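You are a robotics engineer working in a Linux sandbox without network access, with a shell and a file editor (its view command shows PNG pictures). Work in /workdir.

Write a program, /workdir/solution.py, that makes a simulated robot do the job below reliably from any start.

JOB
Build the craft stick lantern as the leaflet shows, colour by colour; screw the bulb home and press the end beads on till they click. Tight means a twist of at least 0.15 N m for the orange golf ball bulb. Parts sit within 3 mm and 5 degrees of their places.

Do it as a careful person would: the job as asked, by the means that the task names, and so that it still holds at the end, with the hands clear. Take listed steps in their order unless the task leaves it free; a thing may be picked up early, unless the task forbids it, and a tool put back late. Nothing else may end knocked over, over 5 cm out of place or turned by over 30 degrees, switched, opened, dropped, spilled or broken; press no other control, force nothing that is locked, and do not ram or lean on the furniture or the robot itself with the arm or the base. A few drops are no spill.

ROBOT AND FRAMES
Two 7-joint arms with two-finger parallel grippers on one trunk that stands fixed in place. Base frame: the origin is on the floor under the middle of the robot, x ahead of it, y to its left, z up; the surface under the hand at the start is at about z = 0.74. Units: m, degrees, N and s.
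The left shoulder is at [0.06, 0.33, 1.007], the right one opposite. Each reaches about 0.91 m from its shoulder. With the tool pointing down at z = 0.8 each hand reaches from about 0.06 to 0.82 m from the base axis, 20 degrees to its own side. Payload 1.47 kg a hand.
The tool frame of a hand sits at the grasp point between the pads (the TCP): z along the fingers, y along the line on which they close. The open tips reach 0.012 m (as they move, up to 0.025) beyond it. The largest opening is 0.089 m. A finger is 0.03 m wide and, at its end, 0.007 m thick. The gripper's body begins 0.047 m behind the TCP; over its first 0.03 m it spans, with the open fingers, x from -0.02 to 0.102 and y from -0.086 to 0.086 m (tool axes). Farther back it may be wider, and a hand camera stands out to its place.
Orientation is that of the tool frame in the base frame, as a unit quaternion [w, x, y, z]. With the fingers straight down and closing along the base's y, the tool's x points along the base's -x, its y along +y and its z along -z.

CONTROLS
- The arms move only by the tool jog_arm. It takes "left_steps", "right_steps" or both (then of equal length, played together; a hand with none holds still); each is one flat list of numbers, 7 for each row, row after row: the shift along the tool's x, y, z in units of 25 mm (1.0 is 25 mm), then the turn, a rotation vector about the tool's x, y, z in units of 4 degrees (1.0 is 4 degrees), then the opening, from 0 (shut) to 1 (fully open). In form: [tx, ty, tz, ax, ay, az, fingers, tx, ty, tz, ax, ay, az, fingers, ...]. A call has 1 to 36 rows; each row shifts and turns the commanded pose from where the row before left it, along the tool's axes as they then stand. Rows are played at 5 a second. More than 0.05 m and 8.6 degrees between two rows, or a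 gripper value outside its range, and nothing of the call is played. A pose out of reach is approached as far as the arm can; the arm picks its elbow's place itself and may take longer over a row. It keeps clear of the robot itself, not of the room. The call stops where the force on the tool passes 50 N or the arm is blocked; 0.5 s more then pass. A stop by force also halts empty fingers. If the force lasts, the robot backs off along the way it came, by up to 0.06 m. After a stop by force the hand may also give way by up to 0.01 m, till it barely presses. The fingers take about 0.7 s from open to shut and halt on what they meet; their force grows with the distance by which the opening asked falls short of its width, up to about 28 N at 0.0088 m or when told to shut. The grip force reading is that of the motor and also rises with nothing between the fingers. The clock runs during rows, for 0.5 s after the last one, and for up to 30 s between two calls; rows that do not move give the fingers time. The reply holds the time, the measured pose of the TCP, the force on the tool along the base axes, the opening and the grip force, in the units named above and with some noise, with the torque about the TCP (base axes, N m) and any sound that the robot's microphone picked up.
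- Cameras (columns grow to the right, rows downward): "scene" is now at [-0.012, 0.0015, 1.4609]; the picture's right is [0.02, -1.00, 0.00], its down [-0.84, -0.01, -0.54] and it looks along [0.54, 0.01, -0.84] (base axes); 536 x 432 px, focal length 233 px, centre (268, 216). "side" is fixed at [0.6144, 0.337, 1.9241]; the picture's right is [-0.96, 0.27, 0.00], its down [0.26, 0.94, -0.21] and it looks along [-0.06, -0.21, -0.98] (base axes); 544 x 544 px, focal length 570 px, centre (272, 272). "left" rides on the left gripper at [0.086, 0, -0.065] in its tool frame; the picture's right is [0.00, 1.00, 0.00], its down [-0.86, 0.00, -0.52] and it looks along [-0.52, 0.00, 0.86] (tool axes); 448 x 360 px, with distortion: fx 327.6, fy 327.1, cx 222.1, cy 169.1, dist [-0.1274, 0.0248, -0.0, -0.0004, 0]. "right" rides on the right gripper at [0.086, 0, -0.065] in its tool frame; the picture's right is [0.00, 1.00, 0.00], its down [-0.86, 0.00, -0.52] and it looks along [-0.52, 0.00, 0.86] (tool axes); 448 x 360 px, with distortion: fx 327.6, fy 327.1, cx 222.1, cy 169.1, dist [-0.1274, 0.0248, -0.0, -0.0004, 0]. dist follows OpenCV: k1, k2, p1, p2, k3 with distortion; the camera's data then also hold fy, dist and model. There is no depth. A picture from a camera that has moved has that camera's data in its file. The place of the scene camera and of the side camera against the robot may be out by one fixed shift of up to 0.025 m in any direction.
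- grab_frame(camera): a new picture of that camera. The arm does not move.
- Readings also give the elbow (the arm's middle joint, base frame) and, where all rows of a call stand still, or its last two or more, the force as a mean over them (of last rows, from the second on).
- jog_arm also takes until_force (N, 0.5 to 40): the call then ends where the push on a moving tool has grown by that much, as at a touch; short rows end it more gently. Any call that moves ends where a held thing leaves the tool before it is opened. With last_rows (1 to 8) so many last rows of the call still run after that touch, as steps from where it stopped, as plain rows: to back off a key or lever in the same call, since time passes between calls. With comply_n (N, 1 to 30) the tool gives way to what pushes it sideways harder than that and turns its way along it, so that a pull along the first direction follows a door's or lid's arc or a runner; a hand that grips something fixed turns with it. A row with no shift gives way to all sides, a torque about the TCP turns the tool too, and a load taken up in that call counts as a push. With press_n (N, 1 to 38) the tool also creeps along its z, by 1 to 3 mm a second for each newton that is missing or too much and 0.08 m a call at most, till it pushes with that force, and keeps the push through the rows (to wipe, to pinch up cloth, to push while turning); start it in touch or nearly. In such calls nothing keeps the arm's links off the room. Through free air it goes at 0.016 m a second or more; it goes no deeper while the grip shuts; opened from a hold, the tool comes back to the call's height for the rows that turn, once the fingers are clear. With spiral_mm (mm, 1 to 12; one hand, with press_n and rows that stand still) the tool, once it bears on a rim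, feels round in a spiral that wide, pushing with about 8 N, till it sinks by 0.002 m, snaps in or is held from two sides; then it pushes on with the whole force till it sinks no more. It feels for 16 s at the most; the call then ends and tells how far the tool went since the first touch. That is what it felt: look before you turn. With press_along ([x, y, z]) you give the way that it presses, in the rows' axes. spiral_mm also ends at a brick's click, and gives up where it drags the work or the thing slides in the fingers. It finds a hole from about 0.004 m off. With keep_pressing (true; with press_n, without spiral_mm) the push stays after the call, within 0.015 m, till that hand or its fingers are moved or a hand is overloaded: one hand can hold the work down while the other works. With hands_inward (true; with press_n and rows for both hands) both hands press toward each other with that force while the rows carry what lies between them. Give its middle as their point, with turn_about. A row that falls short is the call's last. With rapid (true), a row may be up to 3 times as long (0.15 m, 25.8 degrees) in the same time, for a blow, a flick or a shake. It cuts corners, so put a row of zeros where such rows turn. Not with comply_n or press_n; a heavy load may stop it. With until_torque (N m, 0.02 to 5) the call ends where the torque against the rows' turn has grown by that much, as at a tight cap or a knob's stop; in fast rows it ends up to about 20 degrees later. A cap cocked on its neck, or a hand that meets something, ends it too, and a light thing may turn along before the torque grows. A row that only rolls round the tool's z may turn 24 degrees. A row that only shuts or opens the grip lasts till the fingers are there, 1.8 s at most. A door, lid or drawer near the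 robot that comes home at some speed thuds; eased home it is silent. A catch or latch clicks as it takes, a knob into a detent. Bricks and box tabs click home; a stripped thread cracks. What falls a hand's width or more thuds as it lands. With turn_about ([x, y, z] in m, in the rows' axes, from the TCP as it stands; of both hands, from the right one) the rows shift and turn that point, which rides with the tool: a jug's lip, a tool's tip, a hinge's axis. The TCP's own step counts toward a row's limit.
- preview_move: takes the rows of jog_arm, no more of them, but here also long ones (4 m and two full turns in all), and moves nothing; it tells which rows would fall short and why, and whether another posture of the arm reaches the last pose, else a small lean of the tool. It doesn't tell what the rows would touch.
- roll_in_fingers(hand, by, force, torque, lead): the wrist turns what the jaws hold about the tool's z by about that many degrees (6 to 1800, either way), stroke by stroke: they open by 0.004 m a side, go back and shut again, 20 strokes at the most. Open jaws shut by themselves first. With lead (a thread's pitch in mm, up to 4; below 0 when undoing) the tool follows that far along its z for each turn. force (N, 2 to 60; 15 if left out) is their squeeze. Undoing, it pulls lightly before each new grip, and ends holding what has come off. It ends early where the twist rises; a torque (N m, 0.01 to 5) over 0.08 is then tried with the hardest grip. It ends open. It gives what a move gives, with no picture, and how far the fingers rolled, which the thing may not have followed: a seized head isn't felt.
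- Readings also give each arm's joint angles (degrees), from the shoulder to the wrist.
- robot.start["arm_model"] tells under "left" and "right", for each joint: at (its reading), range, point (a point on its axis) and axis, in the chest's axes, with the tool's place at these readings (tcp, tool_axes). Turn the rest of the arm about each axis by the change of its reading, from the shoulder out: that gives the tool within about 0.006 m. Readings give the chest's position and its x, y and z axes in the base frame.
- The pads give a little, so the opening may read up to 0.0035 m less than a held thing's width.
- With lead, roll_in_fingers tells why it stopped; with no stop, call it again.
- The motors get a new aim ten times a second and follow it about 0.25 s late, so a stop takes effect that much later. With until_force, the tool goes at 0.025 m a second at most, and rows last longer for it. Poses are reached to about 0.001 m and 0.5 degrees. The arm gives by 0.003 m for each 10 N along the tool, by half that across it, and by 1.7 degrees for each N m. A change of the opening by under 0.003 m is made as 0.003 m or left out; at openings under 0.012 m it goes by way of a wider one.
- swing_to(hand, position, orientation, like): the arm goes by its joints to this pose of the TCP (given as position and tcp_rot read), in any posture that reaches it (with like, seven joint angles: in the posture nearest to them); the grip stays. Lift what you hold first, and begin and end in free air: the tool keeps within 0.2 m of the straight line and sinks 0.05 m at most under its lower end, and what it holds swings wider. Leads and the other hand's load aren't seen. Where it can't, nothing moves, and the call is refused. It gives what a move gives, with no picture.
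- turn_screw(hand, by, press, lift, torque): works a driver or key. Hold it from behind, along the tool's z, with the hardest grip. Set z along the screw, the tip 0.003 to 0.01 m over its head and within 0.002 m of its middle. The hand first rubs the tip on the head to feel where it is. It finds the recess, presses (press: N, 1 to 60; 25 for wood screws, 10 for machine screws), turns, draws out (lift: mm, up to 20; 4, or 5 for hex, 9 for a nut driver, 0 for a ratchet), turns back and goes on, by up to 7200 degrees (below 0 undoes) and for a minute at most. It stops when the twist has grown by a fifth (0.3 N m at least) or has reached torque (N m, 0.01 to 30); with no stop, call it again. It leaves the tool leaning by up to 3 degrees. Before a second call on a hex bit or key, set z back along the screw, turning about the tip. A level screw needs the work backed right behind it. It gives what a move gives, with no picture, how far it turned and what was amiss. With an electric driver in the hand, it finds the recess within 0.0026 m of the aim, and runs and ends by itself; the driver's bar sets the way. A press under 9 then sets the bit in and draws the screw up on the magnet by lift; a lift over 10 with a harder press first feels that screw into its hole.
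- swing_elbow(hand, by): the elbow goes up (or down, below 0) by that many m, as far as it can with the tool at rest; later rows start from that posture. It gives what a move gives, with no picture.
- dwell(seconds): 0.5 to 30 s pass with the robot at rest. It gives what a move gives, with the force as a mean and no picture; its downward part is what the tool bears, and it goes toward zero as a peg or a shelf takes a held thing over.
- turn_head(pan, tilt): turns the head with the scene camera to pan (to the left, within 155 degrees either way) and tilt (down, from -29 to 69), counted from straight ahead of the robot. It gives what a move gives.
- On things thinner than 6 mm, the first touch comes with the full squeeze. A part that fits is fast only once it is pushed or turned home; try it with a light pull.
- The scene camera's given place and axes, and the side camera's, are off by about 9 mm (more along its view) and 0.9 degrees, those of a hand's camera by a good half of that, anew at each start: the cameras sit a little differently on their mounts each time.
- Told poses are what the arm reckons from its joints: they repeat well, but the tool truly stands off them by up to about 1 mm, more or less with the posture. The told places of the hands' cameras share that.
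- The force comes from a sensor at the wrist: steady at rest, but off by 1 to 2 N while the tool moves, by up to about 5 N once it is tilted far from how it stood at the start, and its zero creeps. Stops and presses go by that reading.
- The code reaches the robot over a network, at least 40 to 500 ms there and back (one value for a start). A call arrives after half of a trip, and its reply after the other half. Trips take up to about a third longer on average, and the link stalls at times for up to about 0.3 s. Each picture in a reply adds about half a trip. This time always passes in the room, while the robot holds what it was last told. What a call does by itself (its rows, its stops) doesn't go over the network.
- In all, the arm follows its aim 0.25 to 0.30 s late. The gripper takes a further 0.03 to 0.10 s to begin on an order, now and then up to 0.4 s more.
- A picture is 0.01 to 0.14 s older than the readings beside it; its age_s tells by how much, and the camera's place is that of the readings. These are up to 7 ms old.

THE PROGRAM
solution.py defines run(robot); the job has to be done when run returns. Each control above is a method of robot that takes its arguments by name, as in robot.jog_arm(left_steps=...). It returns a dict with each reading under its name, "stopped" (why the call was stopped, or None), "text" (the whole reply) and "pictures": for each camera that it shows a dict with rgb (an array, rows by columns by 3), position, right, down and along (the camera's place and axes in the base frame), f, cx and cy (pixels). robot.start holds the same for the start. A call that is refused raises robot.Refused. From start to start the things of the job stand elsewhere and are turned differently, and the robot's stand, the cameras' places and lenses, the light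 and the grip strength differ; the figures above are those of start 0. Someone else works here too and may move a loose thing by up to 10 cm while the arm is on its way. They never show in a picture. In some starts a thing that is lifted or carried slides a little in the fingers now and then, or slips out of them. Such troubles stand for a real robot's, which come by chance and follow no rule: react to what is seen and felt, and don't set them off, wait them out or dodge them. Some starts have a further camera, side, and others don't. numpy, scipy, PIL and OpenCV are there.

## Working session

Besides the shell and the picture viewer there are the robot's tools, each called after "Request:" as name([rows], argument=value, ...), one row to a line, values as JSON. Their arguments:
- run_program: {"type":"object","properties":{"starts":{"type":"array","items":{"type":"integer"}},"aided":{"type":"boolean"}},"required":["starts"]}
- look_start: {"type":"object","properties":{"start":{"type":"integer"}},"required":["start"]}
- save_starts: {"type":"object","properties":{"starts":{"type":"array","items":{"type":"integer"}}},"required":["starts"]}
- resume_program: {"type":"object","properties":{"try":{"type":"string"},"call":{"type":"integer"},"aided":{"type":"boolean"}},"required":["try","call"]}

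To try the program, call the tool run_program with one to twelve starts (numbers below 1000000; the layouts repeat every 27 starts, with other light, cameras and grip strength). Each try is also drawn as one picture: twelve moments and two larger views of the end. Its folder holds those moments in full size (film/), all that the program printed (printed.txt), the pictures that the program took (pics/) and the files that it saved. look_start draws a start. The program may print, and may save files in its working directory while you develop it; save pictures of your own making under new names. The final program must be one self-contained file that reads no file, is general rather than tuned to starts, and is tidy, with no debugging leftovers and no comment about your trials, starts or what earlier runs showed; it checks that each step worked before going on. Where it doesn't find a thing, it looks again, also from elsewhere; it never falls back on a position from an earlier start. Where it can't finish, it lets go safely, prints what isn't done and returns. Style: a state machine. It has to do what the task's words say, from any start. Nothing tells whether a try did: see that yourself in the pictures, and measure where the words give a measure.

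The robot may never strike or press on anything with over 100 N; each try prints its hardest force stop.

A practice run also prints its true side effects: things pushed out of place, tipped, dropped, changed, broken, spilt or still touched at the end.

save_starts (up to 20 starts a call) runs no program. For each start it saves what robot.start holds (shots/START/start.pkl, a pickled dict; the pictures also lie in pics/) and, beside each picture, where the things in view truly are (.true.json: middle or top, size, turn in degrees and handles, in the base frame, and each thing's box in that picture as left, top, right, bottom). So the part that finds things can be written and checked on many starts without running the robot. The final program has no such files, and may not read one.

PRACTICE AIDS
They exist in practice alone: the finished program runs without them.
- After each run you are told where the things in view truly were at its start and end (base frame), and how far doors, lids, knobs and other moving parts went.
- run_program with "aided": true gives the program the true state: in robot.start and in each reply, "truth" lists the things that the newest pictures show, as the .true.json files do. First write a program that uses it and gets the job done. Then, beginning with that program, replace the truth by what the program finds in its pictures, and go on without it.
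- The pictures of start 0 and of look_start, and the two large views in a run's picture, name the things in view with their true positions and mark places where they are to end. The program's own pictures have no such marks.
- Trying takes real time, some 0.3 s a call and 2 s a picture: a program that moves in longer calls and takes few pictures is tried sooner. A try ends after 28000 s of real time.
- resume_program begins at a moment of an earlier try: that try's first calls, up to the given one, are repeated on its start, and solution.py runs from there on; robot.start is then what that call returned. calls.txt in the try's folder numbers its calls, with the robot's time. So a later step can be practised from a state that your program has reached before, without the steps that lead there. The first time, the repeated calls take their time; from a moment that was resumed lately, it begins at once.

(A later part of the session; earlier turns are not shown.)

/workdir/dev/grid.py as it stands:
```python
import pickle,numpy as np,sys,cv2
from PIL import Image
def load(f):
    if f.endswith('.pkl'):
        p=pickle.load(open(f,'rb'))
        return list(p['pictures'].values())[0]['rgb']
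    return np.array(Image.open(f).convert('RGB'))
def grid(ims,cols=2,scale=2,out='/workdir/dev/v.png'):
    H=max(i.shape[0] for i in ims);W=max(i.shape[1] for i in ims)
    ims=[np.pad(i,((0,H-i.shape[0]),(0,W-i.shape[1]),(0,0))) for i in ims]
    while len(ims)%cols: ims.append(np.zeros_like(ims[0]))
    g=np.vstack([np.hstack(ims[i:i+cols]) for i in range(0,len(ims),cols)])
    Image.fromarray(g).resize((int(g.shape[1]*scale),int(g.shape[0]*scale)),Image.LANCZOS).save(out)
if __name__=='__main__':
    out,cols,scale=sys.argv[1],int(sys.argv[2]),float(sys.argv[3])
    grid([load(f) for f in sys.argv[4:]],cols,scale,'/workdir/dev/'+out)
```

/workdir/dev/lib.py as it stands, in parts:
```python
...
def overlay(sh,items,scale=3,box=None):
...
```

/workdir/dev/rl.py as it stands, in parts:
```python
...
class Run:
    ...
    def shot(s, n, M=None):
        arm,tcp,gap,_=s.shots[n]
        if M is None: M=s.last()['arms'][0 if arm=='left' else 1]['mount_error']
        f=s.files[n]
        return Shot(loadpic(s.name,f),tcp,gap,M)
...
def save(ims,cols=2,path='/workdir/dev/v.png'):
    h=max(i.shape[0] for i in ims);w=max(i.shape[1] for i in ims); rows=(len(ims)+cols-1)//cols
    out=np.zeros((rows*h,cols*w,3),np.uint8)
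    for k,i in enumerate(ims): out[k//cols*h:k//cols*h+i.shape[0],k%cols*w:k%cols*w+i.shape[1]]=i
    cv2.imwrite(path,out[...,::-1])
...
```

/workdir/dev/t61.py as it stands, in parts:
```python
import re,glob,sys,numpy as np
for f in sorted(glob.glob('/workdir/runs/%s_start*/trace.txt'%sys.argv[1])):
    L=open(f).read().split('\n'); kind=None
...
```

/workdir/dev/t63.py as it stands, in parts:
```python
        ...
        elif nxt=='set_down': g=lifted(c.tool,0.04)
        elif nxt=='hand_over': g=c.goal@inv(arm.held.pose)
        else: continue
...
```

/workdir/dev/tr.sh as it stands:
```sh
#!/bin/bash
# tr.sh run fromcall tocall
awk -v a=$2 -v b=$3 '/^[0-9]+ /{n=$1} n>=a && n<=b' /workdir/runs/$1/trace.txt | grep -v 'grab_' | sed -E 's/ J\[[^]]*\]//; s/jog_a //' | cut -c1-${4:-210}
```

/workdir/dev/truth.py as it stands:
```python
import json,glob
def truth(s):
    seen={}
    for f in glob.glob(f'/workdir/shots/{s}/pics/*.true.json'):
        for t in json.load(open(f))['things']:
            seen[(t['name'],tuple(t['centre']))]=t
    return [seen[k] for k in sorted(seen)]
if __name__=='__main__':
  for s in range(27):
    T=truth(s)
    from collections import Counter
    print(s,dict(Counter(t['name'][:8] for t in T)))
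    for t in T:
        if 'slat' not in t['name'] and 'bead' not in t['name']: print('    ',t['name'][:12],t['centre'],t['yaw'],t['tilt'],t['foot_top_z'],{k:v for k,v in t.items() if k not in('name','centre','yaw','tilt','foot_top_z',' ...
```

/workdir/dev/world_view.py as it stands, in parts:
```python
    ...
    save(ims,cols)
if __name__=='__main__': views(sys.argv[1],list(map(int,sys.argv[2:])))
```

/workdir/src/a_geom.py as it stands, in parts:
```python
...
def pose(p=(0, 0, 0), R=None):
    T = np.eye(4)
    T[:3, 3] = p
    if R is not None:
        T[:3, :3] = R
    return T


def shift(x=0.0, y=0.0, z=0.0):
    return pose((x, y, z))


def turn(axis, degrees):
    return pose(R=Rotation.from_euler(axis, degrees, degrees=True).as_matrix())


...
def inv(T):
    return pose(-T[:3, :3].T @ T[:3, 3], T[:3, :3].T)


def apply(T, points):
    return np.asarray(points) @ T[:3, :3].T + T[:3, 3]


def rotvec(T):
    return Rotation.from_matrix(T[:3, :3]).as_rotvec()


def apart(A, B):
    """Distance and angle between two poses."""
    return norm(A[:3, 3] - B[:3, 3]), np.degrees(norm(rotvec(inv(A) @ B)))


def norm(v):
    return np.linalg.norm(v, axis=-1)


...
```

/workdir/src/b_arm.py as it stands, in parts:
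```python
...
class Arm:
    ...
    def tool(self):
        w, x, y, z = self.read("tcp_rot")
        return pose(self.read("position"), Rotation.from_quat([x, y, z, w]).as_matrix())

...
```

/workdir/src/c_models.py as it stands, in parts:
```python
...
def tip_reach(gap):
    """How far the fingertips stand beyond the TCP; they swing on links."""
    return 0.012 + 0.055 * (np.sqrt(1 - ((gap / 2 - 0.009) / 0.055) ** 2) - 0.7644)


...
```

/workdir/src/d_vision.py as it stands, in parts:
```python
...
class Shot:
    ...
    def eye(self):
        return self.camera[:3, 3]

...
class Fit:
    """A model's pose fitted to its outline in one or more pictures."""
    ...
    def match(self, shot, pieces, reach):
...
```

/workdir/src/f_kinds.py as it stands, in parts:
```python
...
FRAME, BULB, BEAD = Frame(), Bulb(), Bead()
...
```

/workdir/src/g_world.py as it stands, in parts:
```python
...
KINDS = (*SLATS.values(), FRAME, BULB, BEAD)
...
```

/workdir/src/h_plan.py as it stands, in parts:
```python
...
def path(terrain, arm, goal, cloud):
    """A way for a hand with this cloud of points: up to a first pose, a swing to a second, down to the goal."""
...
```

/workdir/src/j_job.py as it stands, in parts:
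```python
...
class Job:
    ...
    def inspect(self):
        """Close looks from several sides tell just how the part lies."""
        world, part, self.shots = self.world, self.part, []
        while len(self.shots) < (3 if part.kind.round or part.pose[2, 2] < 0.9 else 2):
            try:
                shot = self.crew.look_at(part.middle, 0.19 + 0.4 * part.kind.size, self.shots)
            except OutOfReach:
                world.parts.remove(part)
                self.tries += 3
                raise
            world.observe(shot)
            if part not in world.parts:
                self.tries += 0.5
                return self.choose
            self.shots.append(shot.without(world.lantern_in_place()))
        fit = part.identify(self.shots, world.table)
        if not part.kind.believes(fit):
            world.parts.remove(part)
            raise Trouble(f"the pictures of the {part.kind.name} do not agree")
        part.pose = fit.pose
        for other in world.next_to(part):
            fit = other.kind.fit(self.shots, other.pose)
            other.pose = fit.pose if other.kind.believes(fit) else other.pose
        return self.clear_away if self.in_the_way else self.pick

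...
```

View /workdir/dev/v.png

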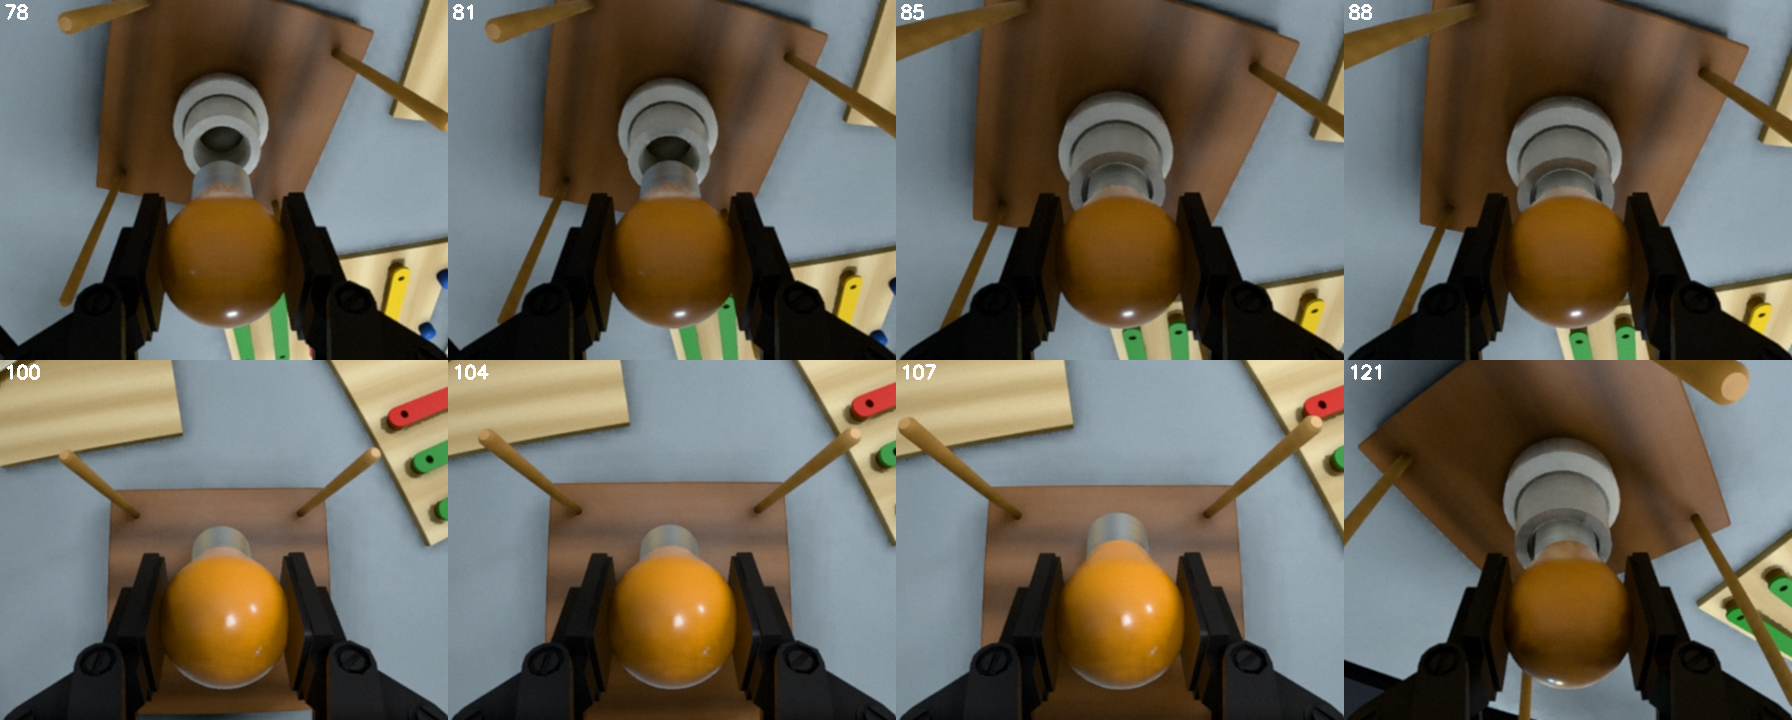

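```bash
cd /workdir/dev; cat > t71.py <<'E'
# all in-hand looks: (run, call, kind, pose before, pose after)
from rl import *
import re,os
def parse(s):
    m=re.match(r'\s*held \[([^\]]*)\] ypr \[([^\]]*)\]',s)
    p=np.array(m[1].split(),float)/1000; a=np.array(m[2].split(),float)
    return pose(p,Rotation.from_euler('ZYX',a,degrees=True).as_matrix())
def looks(name):
    out=[];prev=None;n=0;kind=None;state=None
    for l in open(f'/workdir/runs/{name}/trace.txt'):
        if l.startswith('=='):
            w=l.split(); state=w[1]; kind=' '.join(w[2:w.index('call')])
            if state in('pick','clear_away','hand_over'): prev=None
        elif l[0].isdigit(): n=int(l.split()[0])
        elif l.startswith('  held'):
            T=parse(l); out.append((name,n,kind,state,prev,T)); prev=T
    return out
if __name__=='__main__':
  for d in sorted(glob.glob('/workdir/runs/02[1-5]_start*')):
    name=os.path.basename(d)
    if not os.path.exists(d+'/trace.txt'): continue
    for name,n,kind,state,A,B in looks(name):
        if A is not None and state!='hand_over':
            dd,a=apart(A,B)
            if a>9 or dd>0.006: print(name,n,kind,state,round(dd*1000,1),round(a,1))
E
python t71.py
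```

```text
024_start40 633 bead mount 3.7 26.7
024_start41 787 bead mount 8.4 61.8
024_start44 770 bead mount 9.7 6.7
025_start74 85 bulb mount 35.2 38.8
025_start74 107 bulb mount 39.7 45.9
025_start75 774 bead mount 11.0 41.6
```

```bash
cd /workdir/dev; cat > t72.py <<'E'
from t71 import *
ims=[]
for name,n in (('024_start40',633),('024_start41',787),('024_start44',770),('025_start75',774)):
    try: r=Run(name)
    except Exception as e: print(name,e); continue
    L=looks(name); i=[k for k,x in enumerate(L) if x[1]==n][0]
    for x in L[i-2:i+2]:
        k=[c for c in sorted(r.shots) if c>=x[1]][0]
        sh=r.shot(k); im=overlay(sh,[(BEAD.model,sh.tool@x[5])],2)
        im=im[200:620,240:660].copy(); cv2.putText(im,name[-2:]+' '+str(k),(4,18),0,0.6,(255,255,255),2); ims.append(im)
save(ims,4)
E
python t72.py; /workdir/dev/tr.sh 025_start75 760 850 200
```

```text
760 right=1 t=1432.5 r p[0.7623, -0.2819, 0.7717] z[ 0.34  0.   -0.94] F[0.7, 0.0, 0.0] T[0.04, 0.1, -0.01] g 0.0188
761 right=5 t=1434.4 r p[0.7619, -0.2822, 0.8211] z[ 0.34  0.   -0.94] F[0.7, -0.2, -0.4] T[0.04, 0.07, -0.01] g 0.0188
762 right=1 t=1435.5 r p[0.7619, -0.2822, 0.8209] z[ 0.34  0.   -0.94] F[0.8, -0.1, -0.4] T[0.04, 0.1, -0.02] g 0.0188
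  held [-13.    0.2  28.2] ypr [ -0.1 -19.7 179.7] world [ 759.3 -282.3  789.9] ypr [ 0.  -0.3 -0.1] rel [-328.1  122.    49.2] ypr [-154.9   -0.3   -0.1]
== route bead call 763 t 1435.5 tries 0.5
  choice 0.0 [ 545.2 -111.8  906.8] ypr [  19.7  -19.7 -179.7]
== mount bead call 763 t 1435.5 tries 0.5
764 right=36 t=1445.0 r p[0.5626, -0.0543, 0.9696] z[ 0.32  0.1  -0.94] F[0.9, -0.3, -0.4] T[0.06, 0.11, 0.0] g 0.0188
765 right=6 t=1447.2 r p[0.5166, -0.0322, 0.9596] z[ 0.31  0.12 -0.94] F[1.0, -0.2, 0.0] T[0.03, 0.15, 0.01] g 0.0188
766 right=1 t=1448.3 r p[0.517, -0.0322, 0.9601] z[ 0.31  0.12 -0.94] F[0.9, -0.3, -0.2] T[0.05, 0.12, 0.01] g 0.0188
  held [-12.8   0.   28.3] ypr [ -0.1 -19.2 179.8] world [514.4 -32.8 929.2] ypr [19.8 -0.3  0.4] rel [ -0.6  -0.5 188.3] ypr [-135.1   -0.3    0.4]
  base [513.4 -32.9 740.8] ypr [154.9  -0.   -0. ] sc 0.44 blue:112/0.93 china:41/0.93 cream:528/0.89 foot:16/0.88 green:77/0.35 orange:31/1.00 post:18/0.72 red:75/0.20 white:24/0.75 yellow:72/0.60
768 right=5 t=1450.9 r p[0.5453, -0.1124, 0.931] z[ 0.31  0.11 -0.94] F[0.8, 0.0, -0.3] T[0.02, 0.11, -0.01] g 0.0188
769 right=1 t=1452.1 r p[0.5452, -0.112, 0.9311] z[ 0.31  0.11 -0.94] F[0.8, 0.0, -0.3] T[0.01, 0.11, -0.01] g 0.0188
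  held [-12.8   0.2  28.2] ypr [ -0.1 -18.6 179.8] world [ 542.5 -113.   900.3] ypr [19.9 -0.6  0.1] rel [-60.3  60.2 159.5] ypr [-135.1   -0.6    0.1]
  base [513.4 -32.9 740.8] ypr [155.   0.   0.] sc 0.40 blue:148/0.92 brown:86/0.34 china:58/0.95 cream:870/0.86 foot:61/0.69 green:252/0.76 hole:7/0.57 orange:70/0.91 post:28/0.71 red:269/0.55 rim:70
771 right=3 t=1454.4 r p[0.5456, -0.1118, 0.9211] z[ 0.3   0.11 -0.95] F[1.0, -0.1, -0.2] T[0.02, 0.13, 0.0] g 0.0188
772 right=7 until=5 t=1456.8 r p[0.5456, -0.1116, 0.9092] z[ 0.3   0.11 -0.95] F[0.5, -0.3, -0.2] T[0.04, 0.14, 0.0] g 0.0188
773 right=1 t=1457.9 r p[0.5456, -0.1116, 0.9093] z[ 0.3   0.11 -0.95] F[0.6, -0.2, -0.3] T[0.03, 0.13, -0.01] g 0.0188
  held [-9.6  0.2 17.7] ypr [ -0.2 -60.2 180. ] world [ 542.4 -112.7  889.5] ypr [20.3 41.4  0.5] rel [-60.1  60.1 148.6] ypr [-134.6   41.4    0.5]
775 right=3 press=5 spira=3 t=1466.1 r p[0.5446, -0.1125, 0.908] z[ 0.31  0.12 -0.94] F[0.9, -0.4, 0.5] T[0.03, 0.13, 0.0] g 0.0188 STOP stopped in row 3 (right hand): it sank and bears again, or is h
776 right=1 t=1467.2 r p[0.5448, -0.1122, 0.908] z[ 0.31  0.12 -0.94] F[0.9, -0.2, 0.1] T[0.04, 0.13, 0.0] g 0.0188
  held [-9.6  0.2 17.5] ypr [ -0.2 -61.  180. ] world [ 541.7 -113.4  888.4] ypr [20.7 41.8  0.6] rel [-59.7  61.  147.5] ypr [-134.3   41.8    0.6]
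!! mount the bead did not go on
== recover bead call 777 t 1467.2 tries 1.5
778 right=1 t=1469.0 r p[0.5449, -0.1122, 0.908] z[ 0.31  0.12 -0.94] F[1.0, -0.2, -0.1] T[0.05, 0.13, 0.0] g 0.0188
779 right=5 t=1470.9 r p[0.5445, -0.1125, 0.9548] z[ 0.31  0.12 -0.94] F[1.0, -0.2, -0.5] T[0.05, 0.12, 0.01] g 0.0188
780 right=1 t=1472.0 r p[0.5445, -0.1125, 0.9544] z[ 0.31  0.12 -0.94] F[0.8, -0.3, -0.5] T[0.06, 0.1, 0.0] g 0.0188
  held [-9.6  0.2 17.4] ypr [ -0.2 -60.8 179.9] world [ 541.3 -113.7  934.8] ypr [20.7 41.7  0.5] rel [-59.6  61.4 193.9] ypr [-134.3   41.6    0.6]
== route bead call 781 t 1472.0 tries 1.5
  choice 13.9 [ 617.7 -348.3  778.1] ypr [-120.2   14.2  180. ]
== set_down bead call 781 t 1472.0 tries 1.5
782 right=33 t=1502.0 r p[0.6172, -0.3481, 0.8178] z[ 0.12  0.21 -0.97] F[1.0, 0.0, -0.6] T[0.02, 0.13, 0.01] g 0.0188
783 right=10 until=3 t=1504.9 r p[0.6177, -0.3482, 0.7777] z[ 0.12  0.21 -0.97] F[0.8, -0.1, -0.4] T[0.02, 0.12, 0.01] g 0.0188
784 right=1 t=1506.2 r p[0.6176, -0.3482, 0.7778] z[ 0.12  0.21 -0.97] F[0.9, -0.1, -0.3] T[0.02, 0.12, 0.01] g 0.0292
785 right=5 t=1508.1 r p[0.6171, -0.3482, 0.8274] z[ 0.12  0.21 -0.97] F[0.9, -0.1, -0.5] T[0.02, 0.13, 0.01] g 0.0292
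== inspect bead call 785 t 1508.1 tries 2.5
786 right=1 t=1510.1 r p[0.6172, -0.3482, 0.8275] z[ 0.12  0.21 -0.97] F[0.9, 0.0, -0.5] T[0.01, 0.12, 0.01] g 0.0704
787 swing  t=1512.7 r p[0.6206, -0.3237, 0.8616] z[ 0.13 -0.26 -0.96] F[1.0, 0.1, -0.5] T[0.02, 0.11, -0.04] g 0.0704
788 right=1 t=1513.9 r p[0.6206, -0.3239, 0.8614] z[ 0.13 -0.26 -0.96] F[1.0, 0.1, -0.5] T[0.02, 0.11, -0.04] g 0.0704
  part [ 624.5 -336.2  757.9] ypr [-120.   90.    0.] axis [-0.5  -0.87  0.  ]
== choose bead call 789 t 1513.9 tries 3.0
== inspect bead call 789 t 1513.9 tries 3.0
790 right=1 t=1516.5 r p[0.6282, -0.3097, 0.8589] z[ 0.13 -0.26 -0.96] F[0.9, 0.0, -0.6] T[0.03, 0.09, -0.03] g 0.0704
791 right=1 t=1517.5 r p[0.6278, -0.3095, 0.8584] z[ 0.13 -0.26 -0.96] F[0.8, 0.1, -0.4] T[0.02, 0.08, -0.03] g 0.0704
793 swing  t=1520.7 r p[0.6271, -0.3614, 0.8557] z[-0.    0.16 -0.99] F[0.9, -0.2, -0.9] T[0.04, 0.11, 0.02] g 0.0704
794 right=1 t=1521.8 r p[0.6271, -0.3613, 0.8557] z[ 0.    0.16 -0.99] F[0.9, 0.0, -0.5] T[0.02, 0.12, 0.01] g 0.0704
796 swing  t=1525.6 r p[0.5984, -0.3419, 0.8575] z[ 0.16  0.03 -0.99] F[0.9, -0.1, -0.3] T[0.04, 0.11, -0.01] g 0.0704
797 right=1 t=1526.7 r p[0.5986, -0.3419, 0.8575] z[ 0.16  0.03 -0.99] F[1.0, -0.1, -0.4] T[0.03, 0.13, -0.01] g 0.0704
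  part [ 628.  -329.6  748.7] ypr [-0. -0. -0.] axis [-0.  0.  1.]
== pick bead call 798 t 1526.7 tries 3.0
  pickplan [ 0.628 -0.33   0.758] 0.0 right True [ 0. -0. -1.]
799 swing  t=1531.3 r p[0.6276, -0.3294, 0.8271] z[ 0.  0. -1.] F[0.9, 0.0, -0.3] T[0.03, 0.1, -0.01] g 0.0704
800 right=1 t=1532.8 r p[0.6275, -0.3295, 0.8271] z[ 0.  0. -1.] F[0.8, 0.0, -0.4] T[0.03, 0.09, -0.01] g 0.0312
801 right=1 t=1533.9 r p[0.6275, -0.3296, 0.8271] z[ 0.  0. -1.] F[0.7, 0.0, -0.5] T[0.02, 0.08, -0.01] g 0.0312
803 right=1 t=1535.7 r p[0.6281, -0.3297, 0.816] z[ 0.  0. -1.] F[1.0, 0.0, -0.3] T[0.01, 0.11, -0.01] g 0.0312
804 right=8 until=4 t=1538.2 r p[0.6274, -0.3295, 0.7773] z[ 0.  0. -1.] F[0.9, -0.1, -0.3] T[0.02, 0.12, 0.0] g 0.0312
805 right=1 t=1539.3 r p[0.6276, -0.3295, 0.7776] z[ 0.  0. -1.] F[0.9, 0.0, -0.3] T[0.02, 0.11, -0.01] g 0.0312
807 right=1 t=1541.4 r p[0.6276, -0.3295, 0.7775] z[ 0.  0. -1.] F[0.9, 0.0, -0.3] T[0.01, 0.11, -0.01] g 0.0184
808 right=5 t=1543.3 r p[0.6278, -0.3297, 0.8275] z[ 0.  0. -1.] F[0.4, -0.1, -0.5] T[0.04, 0.05, -0.02] g 0.0184
809 right=1 t=1544.5 r p[0.6282, -0.3297, 0.8272] z[-0.  0. -1.] F[0.9, 0.0, -0.6] T[0.03, 0.11, -0.01] g 0.0184
  held [ 0.5  0.  28.6] ypr [ -0.1  -0.1 179.9] world [ 628.5 -330.   798.6] ypr [-45.    0.3  -0. ] rel [-230.   220.4   57.6] ypr [160.    0.4  -0. ]
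== route bead call 810 t 1544.5 tries 3.0
  choice 0.0 [ 542.2 -112.4  904.4] ypr [ -40.1   -0.1 -179.8]
== mount bead call 810 t 1544.5 tries 3.0
811 right=36 t=1553.9 r p[0.5329, -0.0574, 0.9678] z[ 0. -0. -1.] F[1.0, -0.1, -0.5] T[0.03, 0.13, -0.01] g 0.0184
812 right=4 t=1555.6 r p[0.5131, -0.0325, 0.9581] z[-0.  0. -1.] F[0.7, -0.1, -0.4] T[0.04, 0.08, -0.01] g 0.0184
813 right=1 t=1556.8 r p[0.513, -0.0327, 0.9581] z[-0.  0. -1.] F[0.8, -0.2, -0.5] T[0.05, 0.09, 0.0] g 0.0184
  held [ 0.8  0.1 28.5] ypr [ -0.1  -0.4 179.9] world [513.5 -33.2 929.6] ypr [-40.1   0.5  -0.1] rel [ -0.2   0.3 188.7] ypr [165.    0.5  -0.1]
  base [513.3 -33.5 740.7] ypr [154.7   0.    0. ] sc 0.37 blue:100/0.87 brown:13/0.92 china:34/0.74 cream:510/0.86 foot:33/0.79 green:141/0.85 orange:37/0.81 red:205/0.36 white:21/0.38 yellow:166/0.8
815 right=5 t=1559.6 r p[0.5418, -0.1131, 0.9285] z[ 0.01  0.   -1.  ] F[0.8, 0.0, -0.5] T[0.02, 0.09, 0.0] g 0.0184
816 right=1 t=1560.7 r p[0.5417, -0.1127, 0.9287] z[ 0.01  0.   -1.  ] F[0.9, 0.1, -0.6] T[0.01, 0.11, -0.01] g 0.0184
  held [ 0.8  0.2 28.6] ypr [ -0.1  -0.4 179.9] world [ 542.4 -113.4  900.1] ypr [-40.6   0.2   0.2] rel [-60.3  60.  159.3] ypr [164.7   0.2   0.3]
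  base [513.4 -33.6 740.4] ypr [154.7   0.    0.1] sc 0.34 blue:111/0.80 brown:137/0.97 china:36/0.72 cream:776/0.88 foot:172/0.83 green:270/0.84 hole:1/0.00 orange:64/0.58 post:22/0.82 red:323/0.40 r
818 right=3 t=1563.1 r p[0.5415, -0.1128, 0.9191] z[ 0.01 -0.   -1.  ] F[1.0, 0.0, -0.6] T[0.02, 0.11, -0.01] g 0.0184
819 right=7 until=5 t=1565.5 r p[0.5416, -0.1127, 0.9059] z[ 0.01 -0.   -1.  ] F[0.8, -0.1, -0.3] T[0.03, 0.09, -0.01] g 0.0184
820 right=1 t=1566.7 r p[0.5416, -0.1127, 0.9061] z[ 0.01  0.   -1.  ] F[0.9, -0.1, -0.4] T[0.04, 0.11, 0.0] g 0.0184
  held [ 0.8  0.4 28.4] ypr [ -0.1  -0.3 179.9] world [ 542.1 -113.4  877.7] ypr [-40.5   0.1   0.2] rel [-60.1  60.1 137.2] ypr [164.7   0.1   0.3]
822 right=1 until=5 t=1568.6 r p[0.5418, -0.1126, 0.9059] z[ 0.01 -0.   -1.  ] F[0.8, -0.2, 0.0] T[0.04, 0.11, 0.0] g 0.0184 STOP stopped in row 1 (right hand): the force on the tool changed by as muc
823 right=1 t=1569.9 r p[0.5418, -0.1126, 0.9059] z[ 0.01 -0.   -1.  ] F[0.8, -0.1, -0.3] T[0.04, 0.09, 0.0] g 0.0276
824 right=5 t=1571.8 r p[0.542, -0.1132, 0.9568] z[ 0.01  0.   -1.  ] F[1.0, 0.0, -0.5] T[0.03, 0.12, -0.01] g 0.0276
== check bead call 824 t 1571.8 tries 3.0
825 right=1 t=1573.0 r p[0.542, -0.1131, 0.9563] z[ 0.01 -0.   -1.  ] F[0.9, -0.1, -0.6] T[0.03, 0.1, -0.01] g 0.0276
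  base [513.9 -33.5 740.8] ypr [154.8   0.    0. ] sc 0.38 blue:45/0.84 brown:120/0.97 china:7/1.00 cream:364/0.95 foot:109/0.89 green:128/0.78 hole:17/0.41 orange:39/0.77 red:142/0.68 rim:67/0.99 whi
  seat [0.2 0.1 2.1] ypr [-0.  -0.7  0.2]
827 right=1 t=1575.7 r p[0.542, -0.1131, 0.9564] z[ 0.01 -0.   -1.  ] F[0.8, 0.0, -0.8] T[0.02, 0.1, -0.02] g 0.0696
828 swing  t=1577.9 r p[0.5567, -0.0245, 1.0139] z[ 0.2  -0.47 -0.86] F[0.9, 0.2, -0.5] T[0.03, 0.08, -0.05] g 0.0696
829 right=1 t=1579.0 r p[0.5568, -0.0245, 1.0137] z[ 0.2  -0.47 -0.86] F[0.7, 0.3, -0.6] T[0.01, 0.05, -0.04] g 0.0696
  base [513.7 -33.  740.3] ypr [154.7   0.    0. ] sc 0.40 blue:115/0.83 brown:215/0.98 china:44/0.82 cream:766/0.95 foot:132/0.83 green:200/0.78 hole:27/0.56 orange:83/0.77 red:264/0.53 rim:93/0.99 w
  seat [ 0.2 -0.1  1.6] ypr [-0.  -1.2  0.3]
== press_bead bead call 830 t 1579.0 tries 3.0
831 right=1 t=1582.0 r p[0.5568, -0.0245, 1.0137] z[ 0.2  -0.47 -0.86] F[0.8, 0.2, -0.6] T[0.0, 0.06, -0.04] g 0.0
832 swing  t=1584.8 r p[0.5419, -0.1131, 0.9441] z[ 0.  0. -1.] F[0.6, 0.0, -0.7] T[0.02, 0.06, -0.01] g 0.0
833 right=2 t=1586.1 r p[0.5419, -0.1127, 0.9439] z[ 0.  0. -1.] F[0.7, 0.1, -0.5] T[0.01, 0.08, -0.01] g 0.0
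834 right=10 until=3 t=1589.1 r p[0.5423, -0.1126, 0.9188] z[ 0.  0. -1.] F[0.8, -0.1, 0.0] T[0.05, 0.08, -0.01] g 0.0 STOP stopped in row 10 (right hand): the force on the tool changed by as much as 
835 right=3 t=1590.6 r p[0.5427, -0.1124, 0.9187] z[ 0.01  0.   -1.  ] F[0.5, -0.3, 2.5] T[0.04, 0.1, 0.0] g 0.0
836 right=3 t=1592.1 r p[0.5426, -0.1126, 0.9186] z[ 0.01  0.01 -1.  ] F[0.4, 0.0, 5.0] T[0.04, 0.11, 0.0] g 0.0
837 right=3 t=1593.7 r p[0.5427, -0.1125, 0.9185] z[ 0.01  0.01 -1.  ] F[-0.9, -0.5, 8.1] T[0.02, 0.15, -0.01] g 0.0
838 right=3 t=1595.2 r p[0.5428, -0.1125, 0.9184] z[ 0.01  0.01 -1.  ] F[-2.5, -1.1, 11.2] T[-0.01, 0.19, 0.0] g 0.0
839 right=3 t=1596.8 r p[0.5428, -0.1123, 0.9183] z[ 0.01  0.   -1.  ] F[-2.0, -1.5, 13.7] T[-0.01, 0.19, 0.0] g 0.0
840 right=3 t=1598.3 r p[0.5427, -0.1124, 0.9183] z[ 0.01  0.   -1.  ] F[-1.0, -0.7, 16.1] T[0.0, 0.15, -0.01] g 0.0
841 right=3 t=1599.8 r p[0.5429, -0.1122, 0.9179] z[ 0.02  0.   -1.  ] F[-1.0, -0.6, 17.3] T[-0.01, 0.17, 0.0] g 0.0
842 right=3 t=1601.4 r p[0.5423, -0.1125, 0.9173] z[ 0.02  0.01 -1.  ] F[-0.2, 0.2, 18.8] T[0.01, 0.13, -0.01] g 0.0 | heard: snap
843 right=4 t=1603.2 r p[0.5421, -0.1134, 0.9485] z[ 0. -0. -1.] F[0.9, -0.1, -0.7] T[0.03, 0.1, 0.0] g 0.0
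== done bead call 843 t 1603.2 tries 3.0
== choose  call 843 t 1603.2 tries 0
== stop  call 843 t 1603.2 tries 0
844 swing  t=1605.9 r p[0.5411, -0.2415, 1.1411] z[ 0.21  0.06 -0.98] F[0.6, 0.0, -0.6] T[0.03, 0.06, -0.02] g 0.0
845 swing  t=1608.0 r p[0.4398, -0.3497, 1.3007] z[ 0.43 -0.   -0.9 ] F[0.8, -0.1, -0.6] T[0.04, 0.09, -0.01] g 0.0
```

View /workdir/dev/v.png

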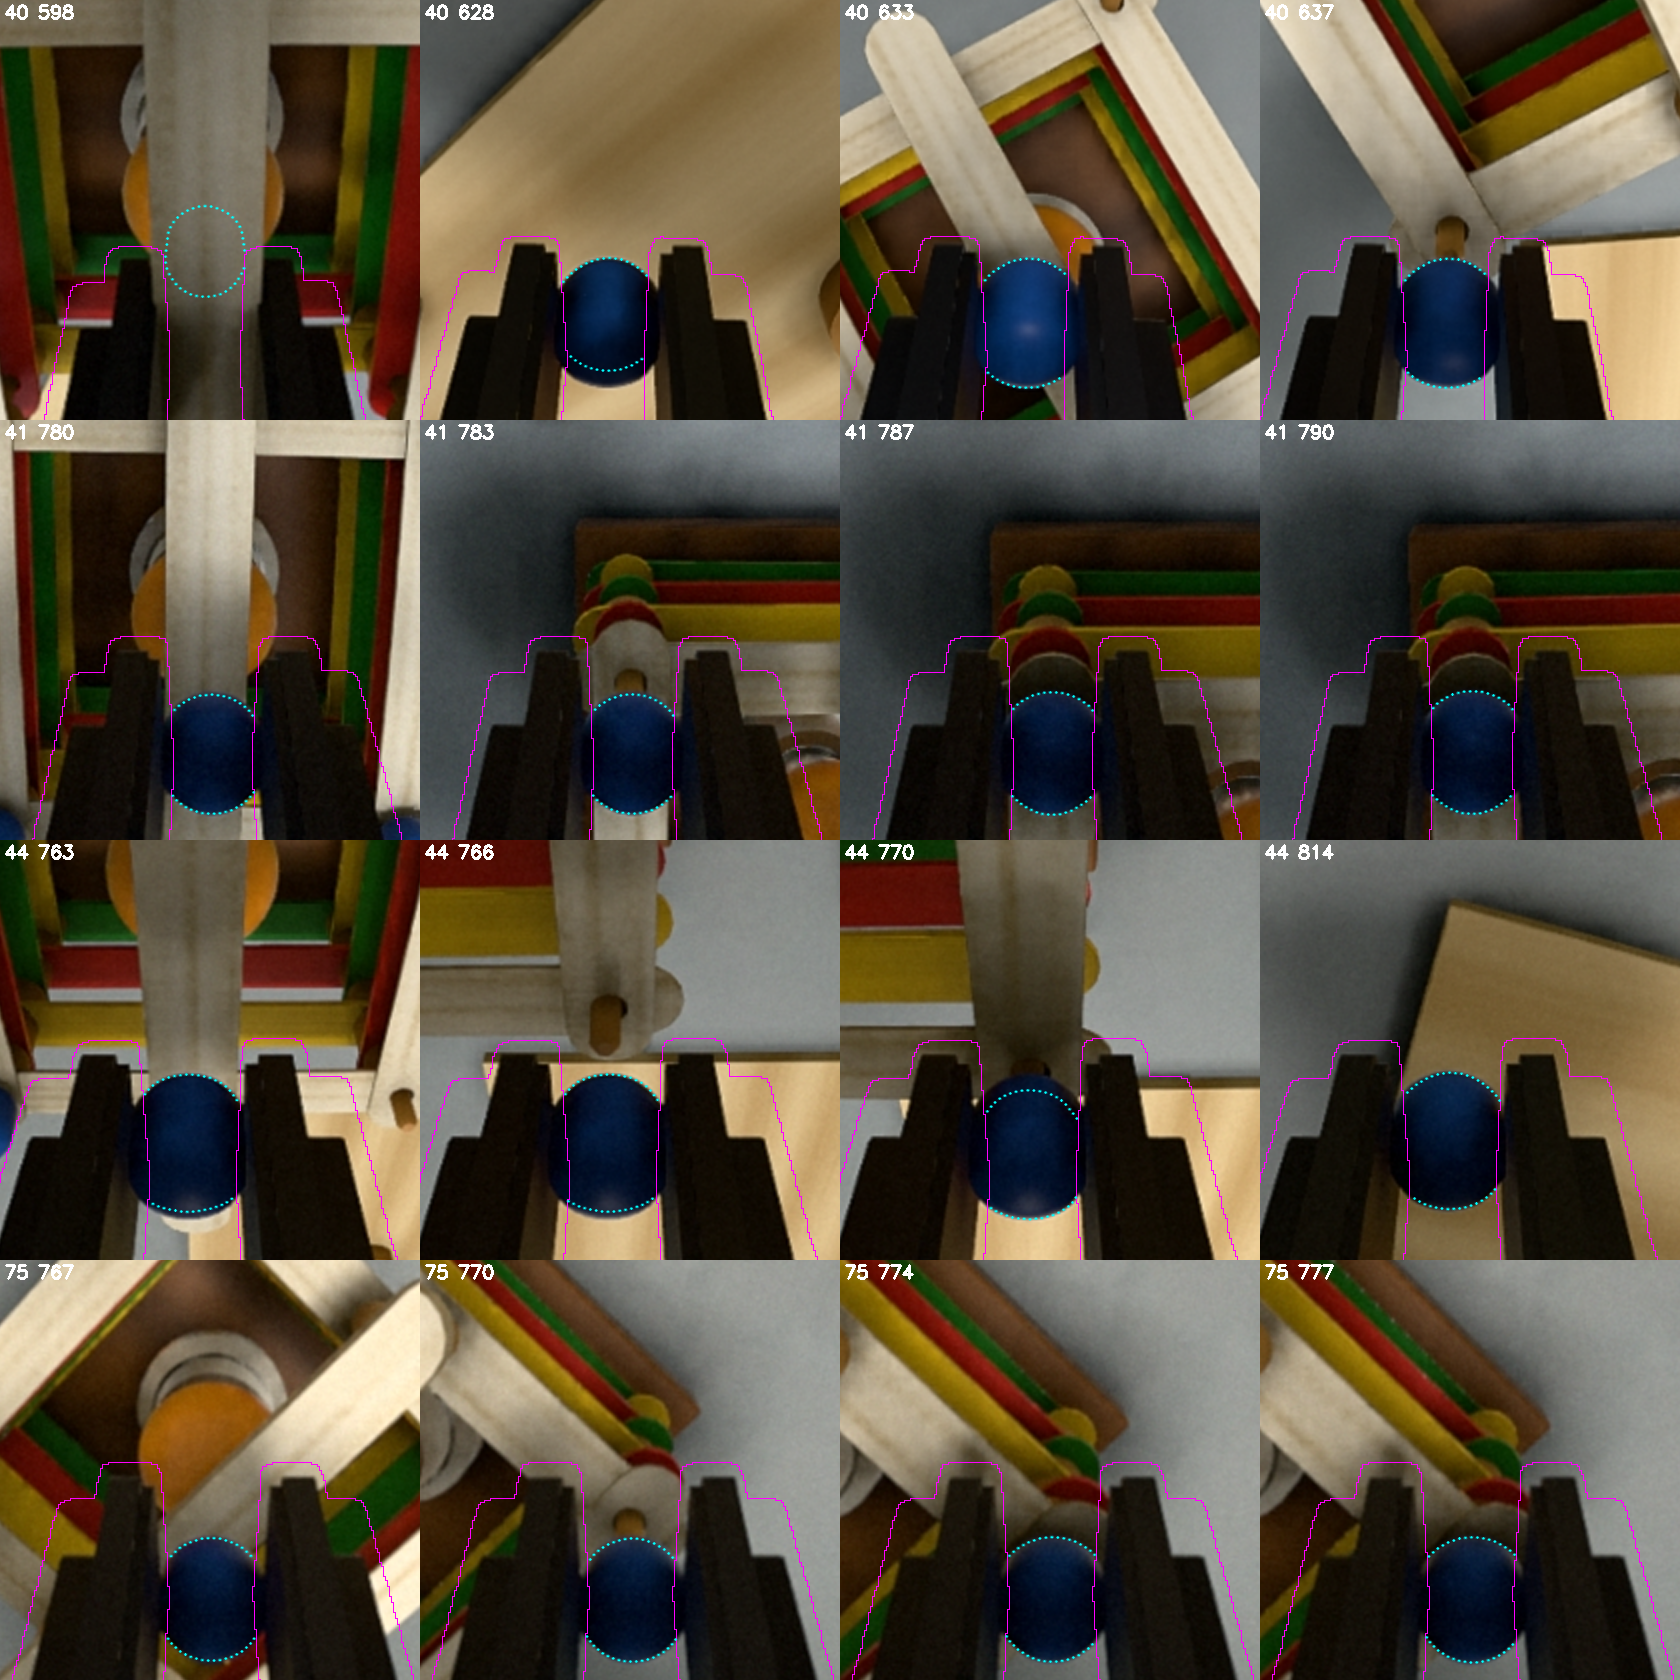

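```bash
cd /workdir/dev; cat > t73.py <<'E'
from t71 import *
for d in sorted(glob.glob('/workdir/runs/02[0-5]_start*')):
    name=os.path.basename(d)
    if not os.path.exists(d+'/trace.txt'): continue
    L=looks(name); k=0
    for name,n,kind,state,A,B in L:
        k=0 if A is None else k+1
        if A is not None and state!='hand_over':
            D=inv(A)@B; dd,a=apart(A,B)
            K={x.name:x for x in KINDS}[kind]
            mv=apply(B,K.anchor)-apply(A,K.anchor)
            if (a>3.5 or norm(mv)>0.002) and k<3: print(name,n,kind,state,k,(mv*1000).round(1),np.degrees(A[:3,:3]@rotvec(D)).round(1))
E
python t73.py
```

```text
020_start12 207 green slat mount 2 [-1.9 -0.   2.3] [-0.1 -0.7 -0. ]
020_start23 912 bead mount 1 [ 0.3  0.3 -0.7] [-0. -8.  0.]
021_start11 79 bulb mount 1 [-1.5  0.1  1.9] [ 0.1 -0.5  0.1]
023_start16 299 red slat mount 2 [-1.   0.4  2.6] [1.2 1.5 0.2]
024_start37 233 yellow slat mount 1 [ 0.  -0.1  2.3] [-0.3 -0.6  0.1]
024_start37 452 yellow slat mount 1 [-0.2 -0.1  2.4] [-0.2 -0.6 -0. ]
024_start40 633 bead mount 1 [-0.1  0.  -2.8] [ 0.  26.7 -0. ]
024_start40 810 bead mount 1 [ 4.6  0.1 -3.2] [-0.  -2.7 -0. ]
024_start42 495 red slat mount 1 [-0.   0.1  2.4] [-0.1 -0.8  0. ]
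024_start42 650 bead mount 1 [-0.8 -0.2 -0.5] [-0.1 -6.  -0. ]
024_start44 754 bead mount 2 [-0.2  0.  -0.3] [0.  7.4 0. ]
025_start54 379 red slat mount 2 [-0.2  0.   2.1] [ 0.1 -0.6  0.1]
025_start61 385 green slat mount 1 [-2.3 -0.  -0.1] [-0.1  1.3  0.2]
025_start66 466 yellow slat mount 1 [ 0.4 -0.1 -0.7] [-6.2  0.3  1.3]
025_start70 165 green slat mount 1 [0.3 0.  2.2] [ 0.1 -0.5 -0.1]
025_start73 481 yellow slat mount 1 [-0.2  0.   1. ] [0.1 4.6 0. ]
025_start78 275 red slat mount 2 [ 0.1 -0.   2.4] [ 0.4 -0.8  0.1]
```

```bash
cd /workdir/dev; cat > t74.py <<'E'
from rl import *
import os
for d in sorted(glob.glob('/workdir/runs/02[0-5]_start*')):
    name=os.path.basename(d)
    if not os.path.exists(d+'/snaps.pkl'): continue
    S=pickle.load(open(d+'/snaps.pkl','rb'))['snaps']
    for (n0,s0,d0),(n,s,dd) in zip(S,S[1:]):
        if s=='route' and s0 in('pick','hand_over'):
            a=[a for a in dd['arms'] if a['held']][0]
            K={x.name:x for x in KINDS}[a['held'][0]]; B=a['held'][1]; A=inv(a['grasp'][0])
            mv=apply(B,K.anchor)-apply(A,K.anchor); ang=np.degrees(np.arccos(min(1,A[:3,2]@B[:3,2])))
            if ang>6 or abs(mv[0])>0.004 or abs(mv[2])>0.007: print(name,n,K.name,s0,(mv*1000).round(1),ang.round(1), 'planned axis',A[:3,2].round(2),B[:3,2].round(2))
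E
python t74.py
```

```text
020_start23 906 bead pick [ 1.3 -0.  -0.8] 9.7 planned axis [-0.5   0.   -0.87] [-0.35 -0.02 -0.94]
020_start26 769 bead pick [ 0.4  0.3 -0.6] 9.0 planned axis [-0.5   0.   -0.87] [-0.36 -0.01 -0.93]
020_start8 635 handle frame pick [2.8 0.2 6.1] 8.2 planned axis [ 0.17  0.   -0.98] [ 0.03 -0.01 -1.  ]
020_start8 991 bead pick [ 0.6 -0.2 -0.6] 10.2 planned axis [-0.5   0.   -0.87] [-0.34  0.01 -0.94]
022_start10 355 yellow slat pick [-1.2  0.6 10.1] 0.5 planned axis [ 0.  0. -1.] [ 0.    0.01 -1.  ]
022_start13 209 green slat pick [0.1 1.6 3.3] 16.6 planned axis [ 0.   -0.97 -0.26] [ 0.   -1.    0.03]
022_start13 256 green slat pick [-1.3 -0.3  5.5] 13.0 planned axis [ 0.   -0.97  0.26] [ 0.   -1.    0.04]
022_start5 73 yellow slat pick [13.3 -5.3  0.9] 4.7 planned axis [-0.26 -0.    0.97] [-0.24 -0.08  0.97]
022_start5 95 yellow slat hand_over [-11.7   0.2   3.1] 6.5 planned axis [ 0.17  0.   -0.98] [ 0.06  0.01 -1.  ]
022_start5 203 yellow slat pick [5.8 0.3 4.1] 0.6 planned axis [ 0.17  0.   -0.98] [ 0.18 -0.   -0.98]
022_start5 472 yellow slat pick [8.8 0.4 9.1] 3.2 planned axis [-0.34  0.   -0.94] [-0.29 -0.01 -0.96]
023_start16 142 red slat pick [0.2 0.  7.7] 0.4 planned axis [ 0.17  0.   -0.98] [ 0.18 -0.   -0.98]
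023_start16 213 red slat pick [ 7.2 -0.1  9.7] 0.4 planned axis [ 0.  0. -1.] [ 0.01  0.   -1.  ]
023_start17 127 bead pick [-0.1  0.1 -0.4] 15.2 planned axis [-0.98  0.    0.17] [-1.   -0.   -0.09]
023_start17 157 bead pick [ 1.4  0.2 -1.3] 10.0 planned axis [-0.5   0.   -0.87] [-0.35  0.05 -0.94]
023_start20 106 bead pick [ 0.6 -0.2 -2.2] 18.1 planned axis [-0.5   0.   -0.87] [-0.22  0.1  -0.97]
023_start20 141 bead pick [0.2 1.1 0.3] 11.4 planned axis [-0.98  0.    0.17] [-0.97  0.2   0.17]
024_start40 459 yellow slat pick [-0.5  0.5  8.5] 0.1 planned axis [ 0.  0. -1.] [-0. -0. -1.]
024_start40 628 bead pick [ 4.6  0.7 -0.1] 39.3 planned axis [ 0.  0. -1.] [ 0.63  0.   -0.77]
024_start44 689 bead pick [ 0.4 -0.3  0.3] 6.9 planned axis [ 0.  0. -1.] [-0.12 -0.   -0.99]
025_start56 71 bulb pick [-0.4  0.1  1.9] 27.7 planned axis [0.98 0.   0.17] [ 0.95 -0.   -0.3 ]
025_start59 419 green slat pick [-1.4  0.3  8. ] 2.3 planned axis [ 0.17  0.   -0.98] [ 0.21 -0.   -0.98]
025_start73 586 handle frame pick [-4.9  0.2  6.3] 0.3 planned axis [ 0.64  0.   -0.77] [ 0.64  0.   -0.77]
```

```bash
cd /workdir/dev; cat lib.py | head -30; cat > t75.py <<'E'
# in-hand multi-start: criteria compared on recorded looks, with the prior turned away from the truth
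from t71 import *
rng=np.random.default_rng(1)
which=sys.argv[1]; res=[]
for d in sorted(glob.glob('/workdir/runs/02[45]_start*')):
    name=os.path.basename(d)
    if not os.path.exists(d+'/snaps.pkl'): continue
    r=Run(name); L=[x for x in looks(name) if which in x[2]]
    if which=='slat': L=[L[i] for i in rng.choice(len(L),min(4,len(L)),replace=False)]
    for _,n,kn,state,A,B in L:
        if name=='025_start74' and 84<n<108: 
            if n>89: continue
            B=[x for x in L if x[1]==81][0][5]
        kind=r.K[kn]; sh=r.shot(n); gap=r.shots[n][2]
        pivot=pose(apply(B,kind.anchor)) if kind.round else shift(z=tip_reach(gap)-0.008)
        for pert in (0,rng.choice([-1,1])*rng.uniform(8,35)):
            P=pivot@turn('y',pert)@inv(pivot)@B
            pv=pose(apply(P,kind.anchor)) if kind.round else pivot
            after=lambda s:Fit([sh],kind.model,sh.tool@pv@s@inv(pv)@P,kind.slack_in_hand)
            f0=after(np.eye(4))
            slides=[shift(x,0,z)@turn('y',a) for x,z in ((0,0),(-0.007,0),(0.007,0),(0,0.005)) for a in (0,-7,7,-15,15,-25,25,-40,40,-60,60)]
            fs=[f0]+[after(s) for s in slides]
            err=[np.degrees(np.arccos(min(1,(inv(sh.tool)@f.pose)[:3,2]@B[:3,2]))) for f in fs]
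            res.append((name,n,pert,f0.support,np.array([(f.score,f.seen,f.support,e) for f,e in zip(fs,err)])))
pickle.dump(res,open(f'inhand_{which}.pkl','wb'))
E
(time python t75.py bulb) 2>&1 | tail -4 & (time python t75.py slat) 2>&1 | tail -4; wait
```

```text
import glob,pickle,sys,json
sys.path.insert(0,'/workdir/dev')
for f in sorted(glob.glob('/workdir/src/*.py')): exec(compile(open(f).read(),f,'exec'))
np.set_printoptions(precision=4,suppress=True,linewidth=170)
from grid import grid
from truth import truth
def loadlog(run): return {e['name']:e for e in pickle.load(open(f'/workdir/runs/{run}/log.pkl','rb'))}
def loadpic(run,name):
    from PIL import Image
    p=json.load(open(f'/workdir/runs/{run}/pics/{name}.json')); p['rgb']=np.array(Image.open(f'/workdir/runs/{run}/pics/{name}.png').convert('RGB')); return p
def overlay(sh,items,scale=3,box=None):
    im=cv2.resize(sh.rgb.astype(np.uint8),None,fx=scale,fy=scale,interpolation=cv2.INTER_CUBIC)
    m=cv2.resize(sh.hidden.astype(np.uint8),None,fx=scale,fy=scale,interpolation=0)
    im[(m-cv2.erode(m,np.ones((3,3))))>0]=(255,0,255)
    allp=[]
    for pieces,T in items:
        P,n,o=sh.edges(pieces,T)
        if not len(P): continue
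        uv=sh.project(apply(T,P)); allp.append(uv)
        for u in uv: cv2.circle(im,tuple(np.round(((u+0.5)*scale-0.5)*16).astype(int)),12,(0,255,255),-1,cv2.LINE_AA,4)
    if box and allp:
        a=np.vstack(allp);c=((a.min(0)+a.max(0))/2*scale).astype(int); im=np.pad(im,((box,box),(box,box),(0,0))); im=im[c[1]:c[1]+2*box,c[0]:c[0]+2*box]
    return im
def report(f):
    if f.seen<10: return 'unseen'
    names=np.array([p.colour for p in f.pieces])
    return ' '.join(f"{c}:{(names==c).sum()}/{f.good[names==c].mean():.2f}/{-np.median(f.misses[(names==c)&f.good]) if (f.good&(names==c)).any() else 0:+.2f}" for c in sorted(set(names)))
def fmt(T): return f"{(T[:3,3]*1000).round(1)} ypr {Rotation.from_matrix(T[:3,:3]).as_euler('ZYX',degrees=True).round(2)}"
mounts=pickle.load(open('/workdir/dev/mounts.pkl','rb'))
def mk(e,M): return Shot(e['pic'],e['tool'][:3,3],e['gap'],M)

real	1m13.533s
user	1m12.344s
sys	0m0.377s

real	1m21.539s
user	1m20.633s
sys	0m0.302s
```

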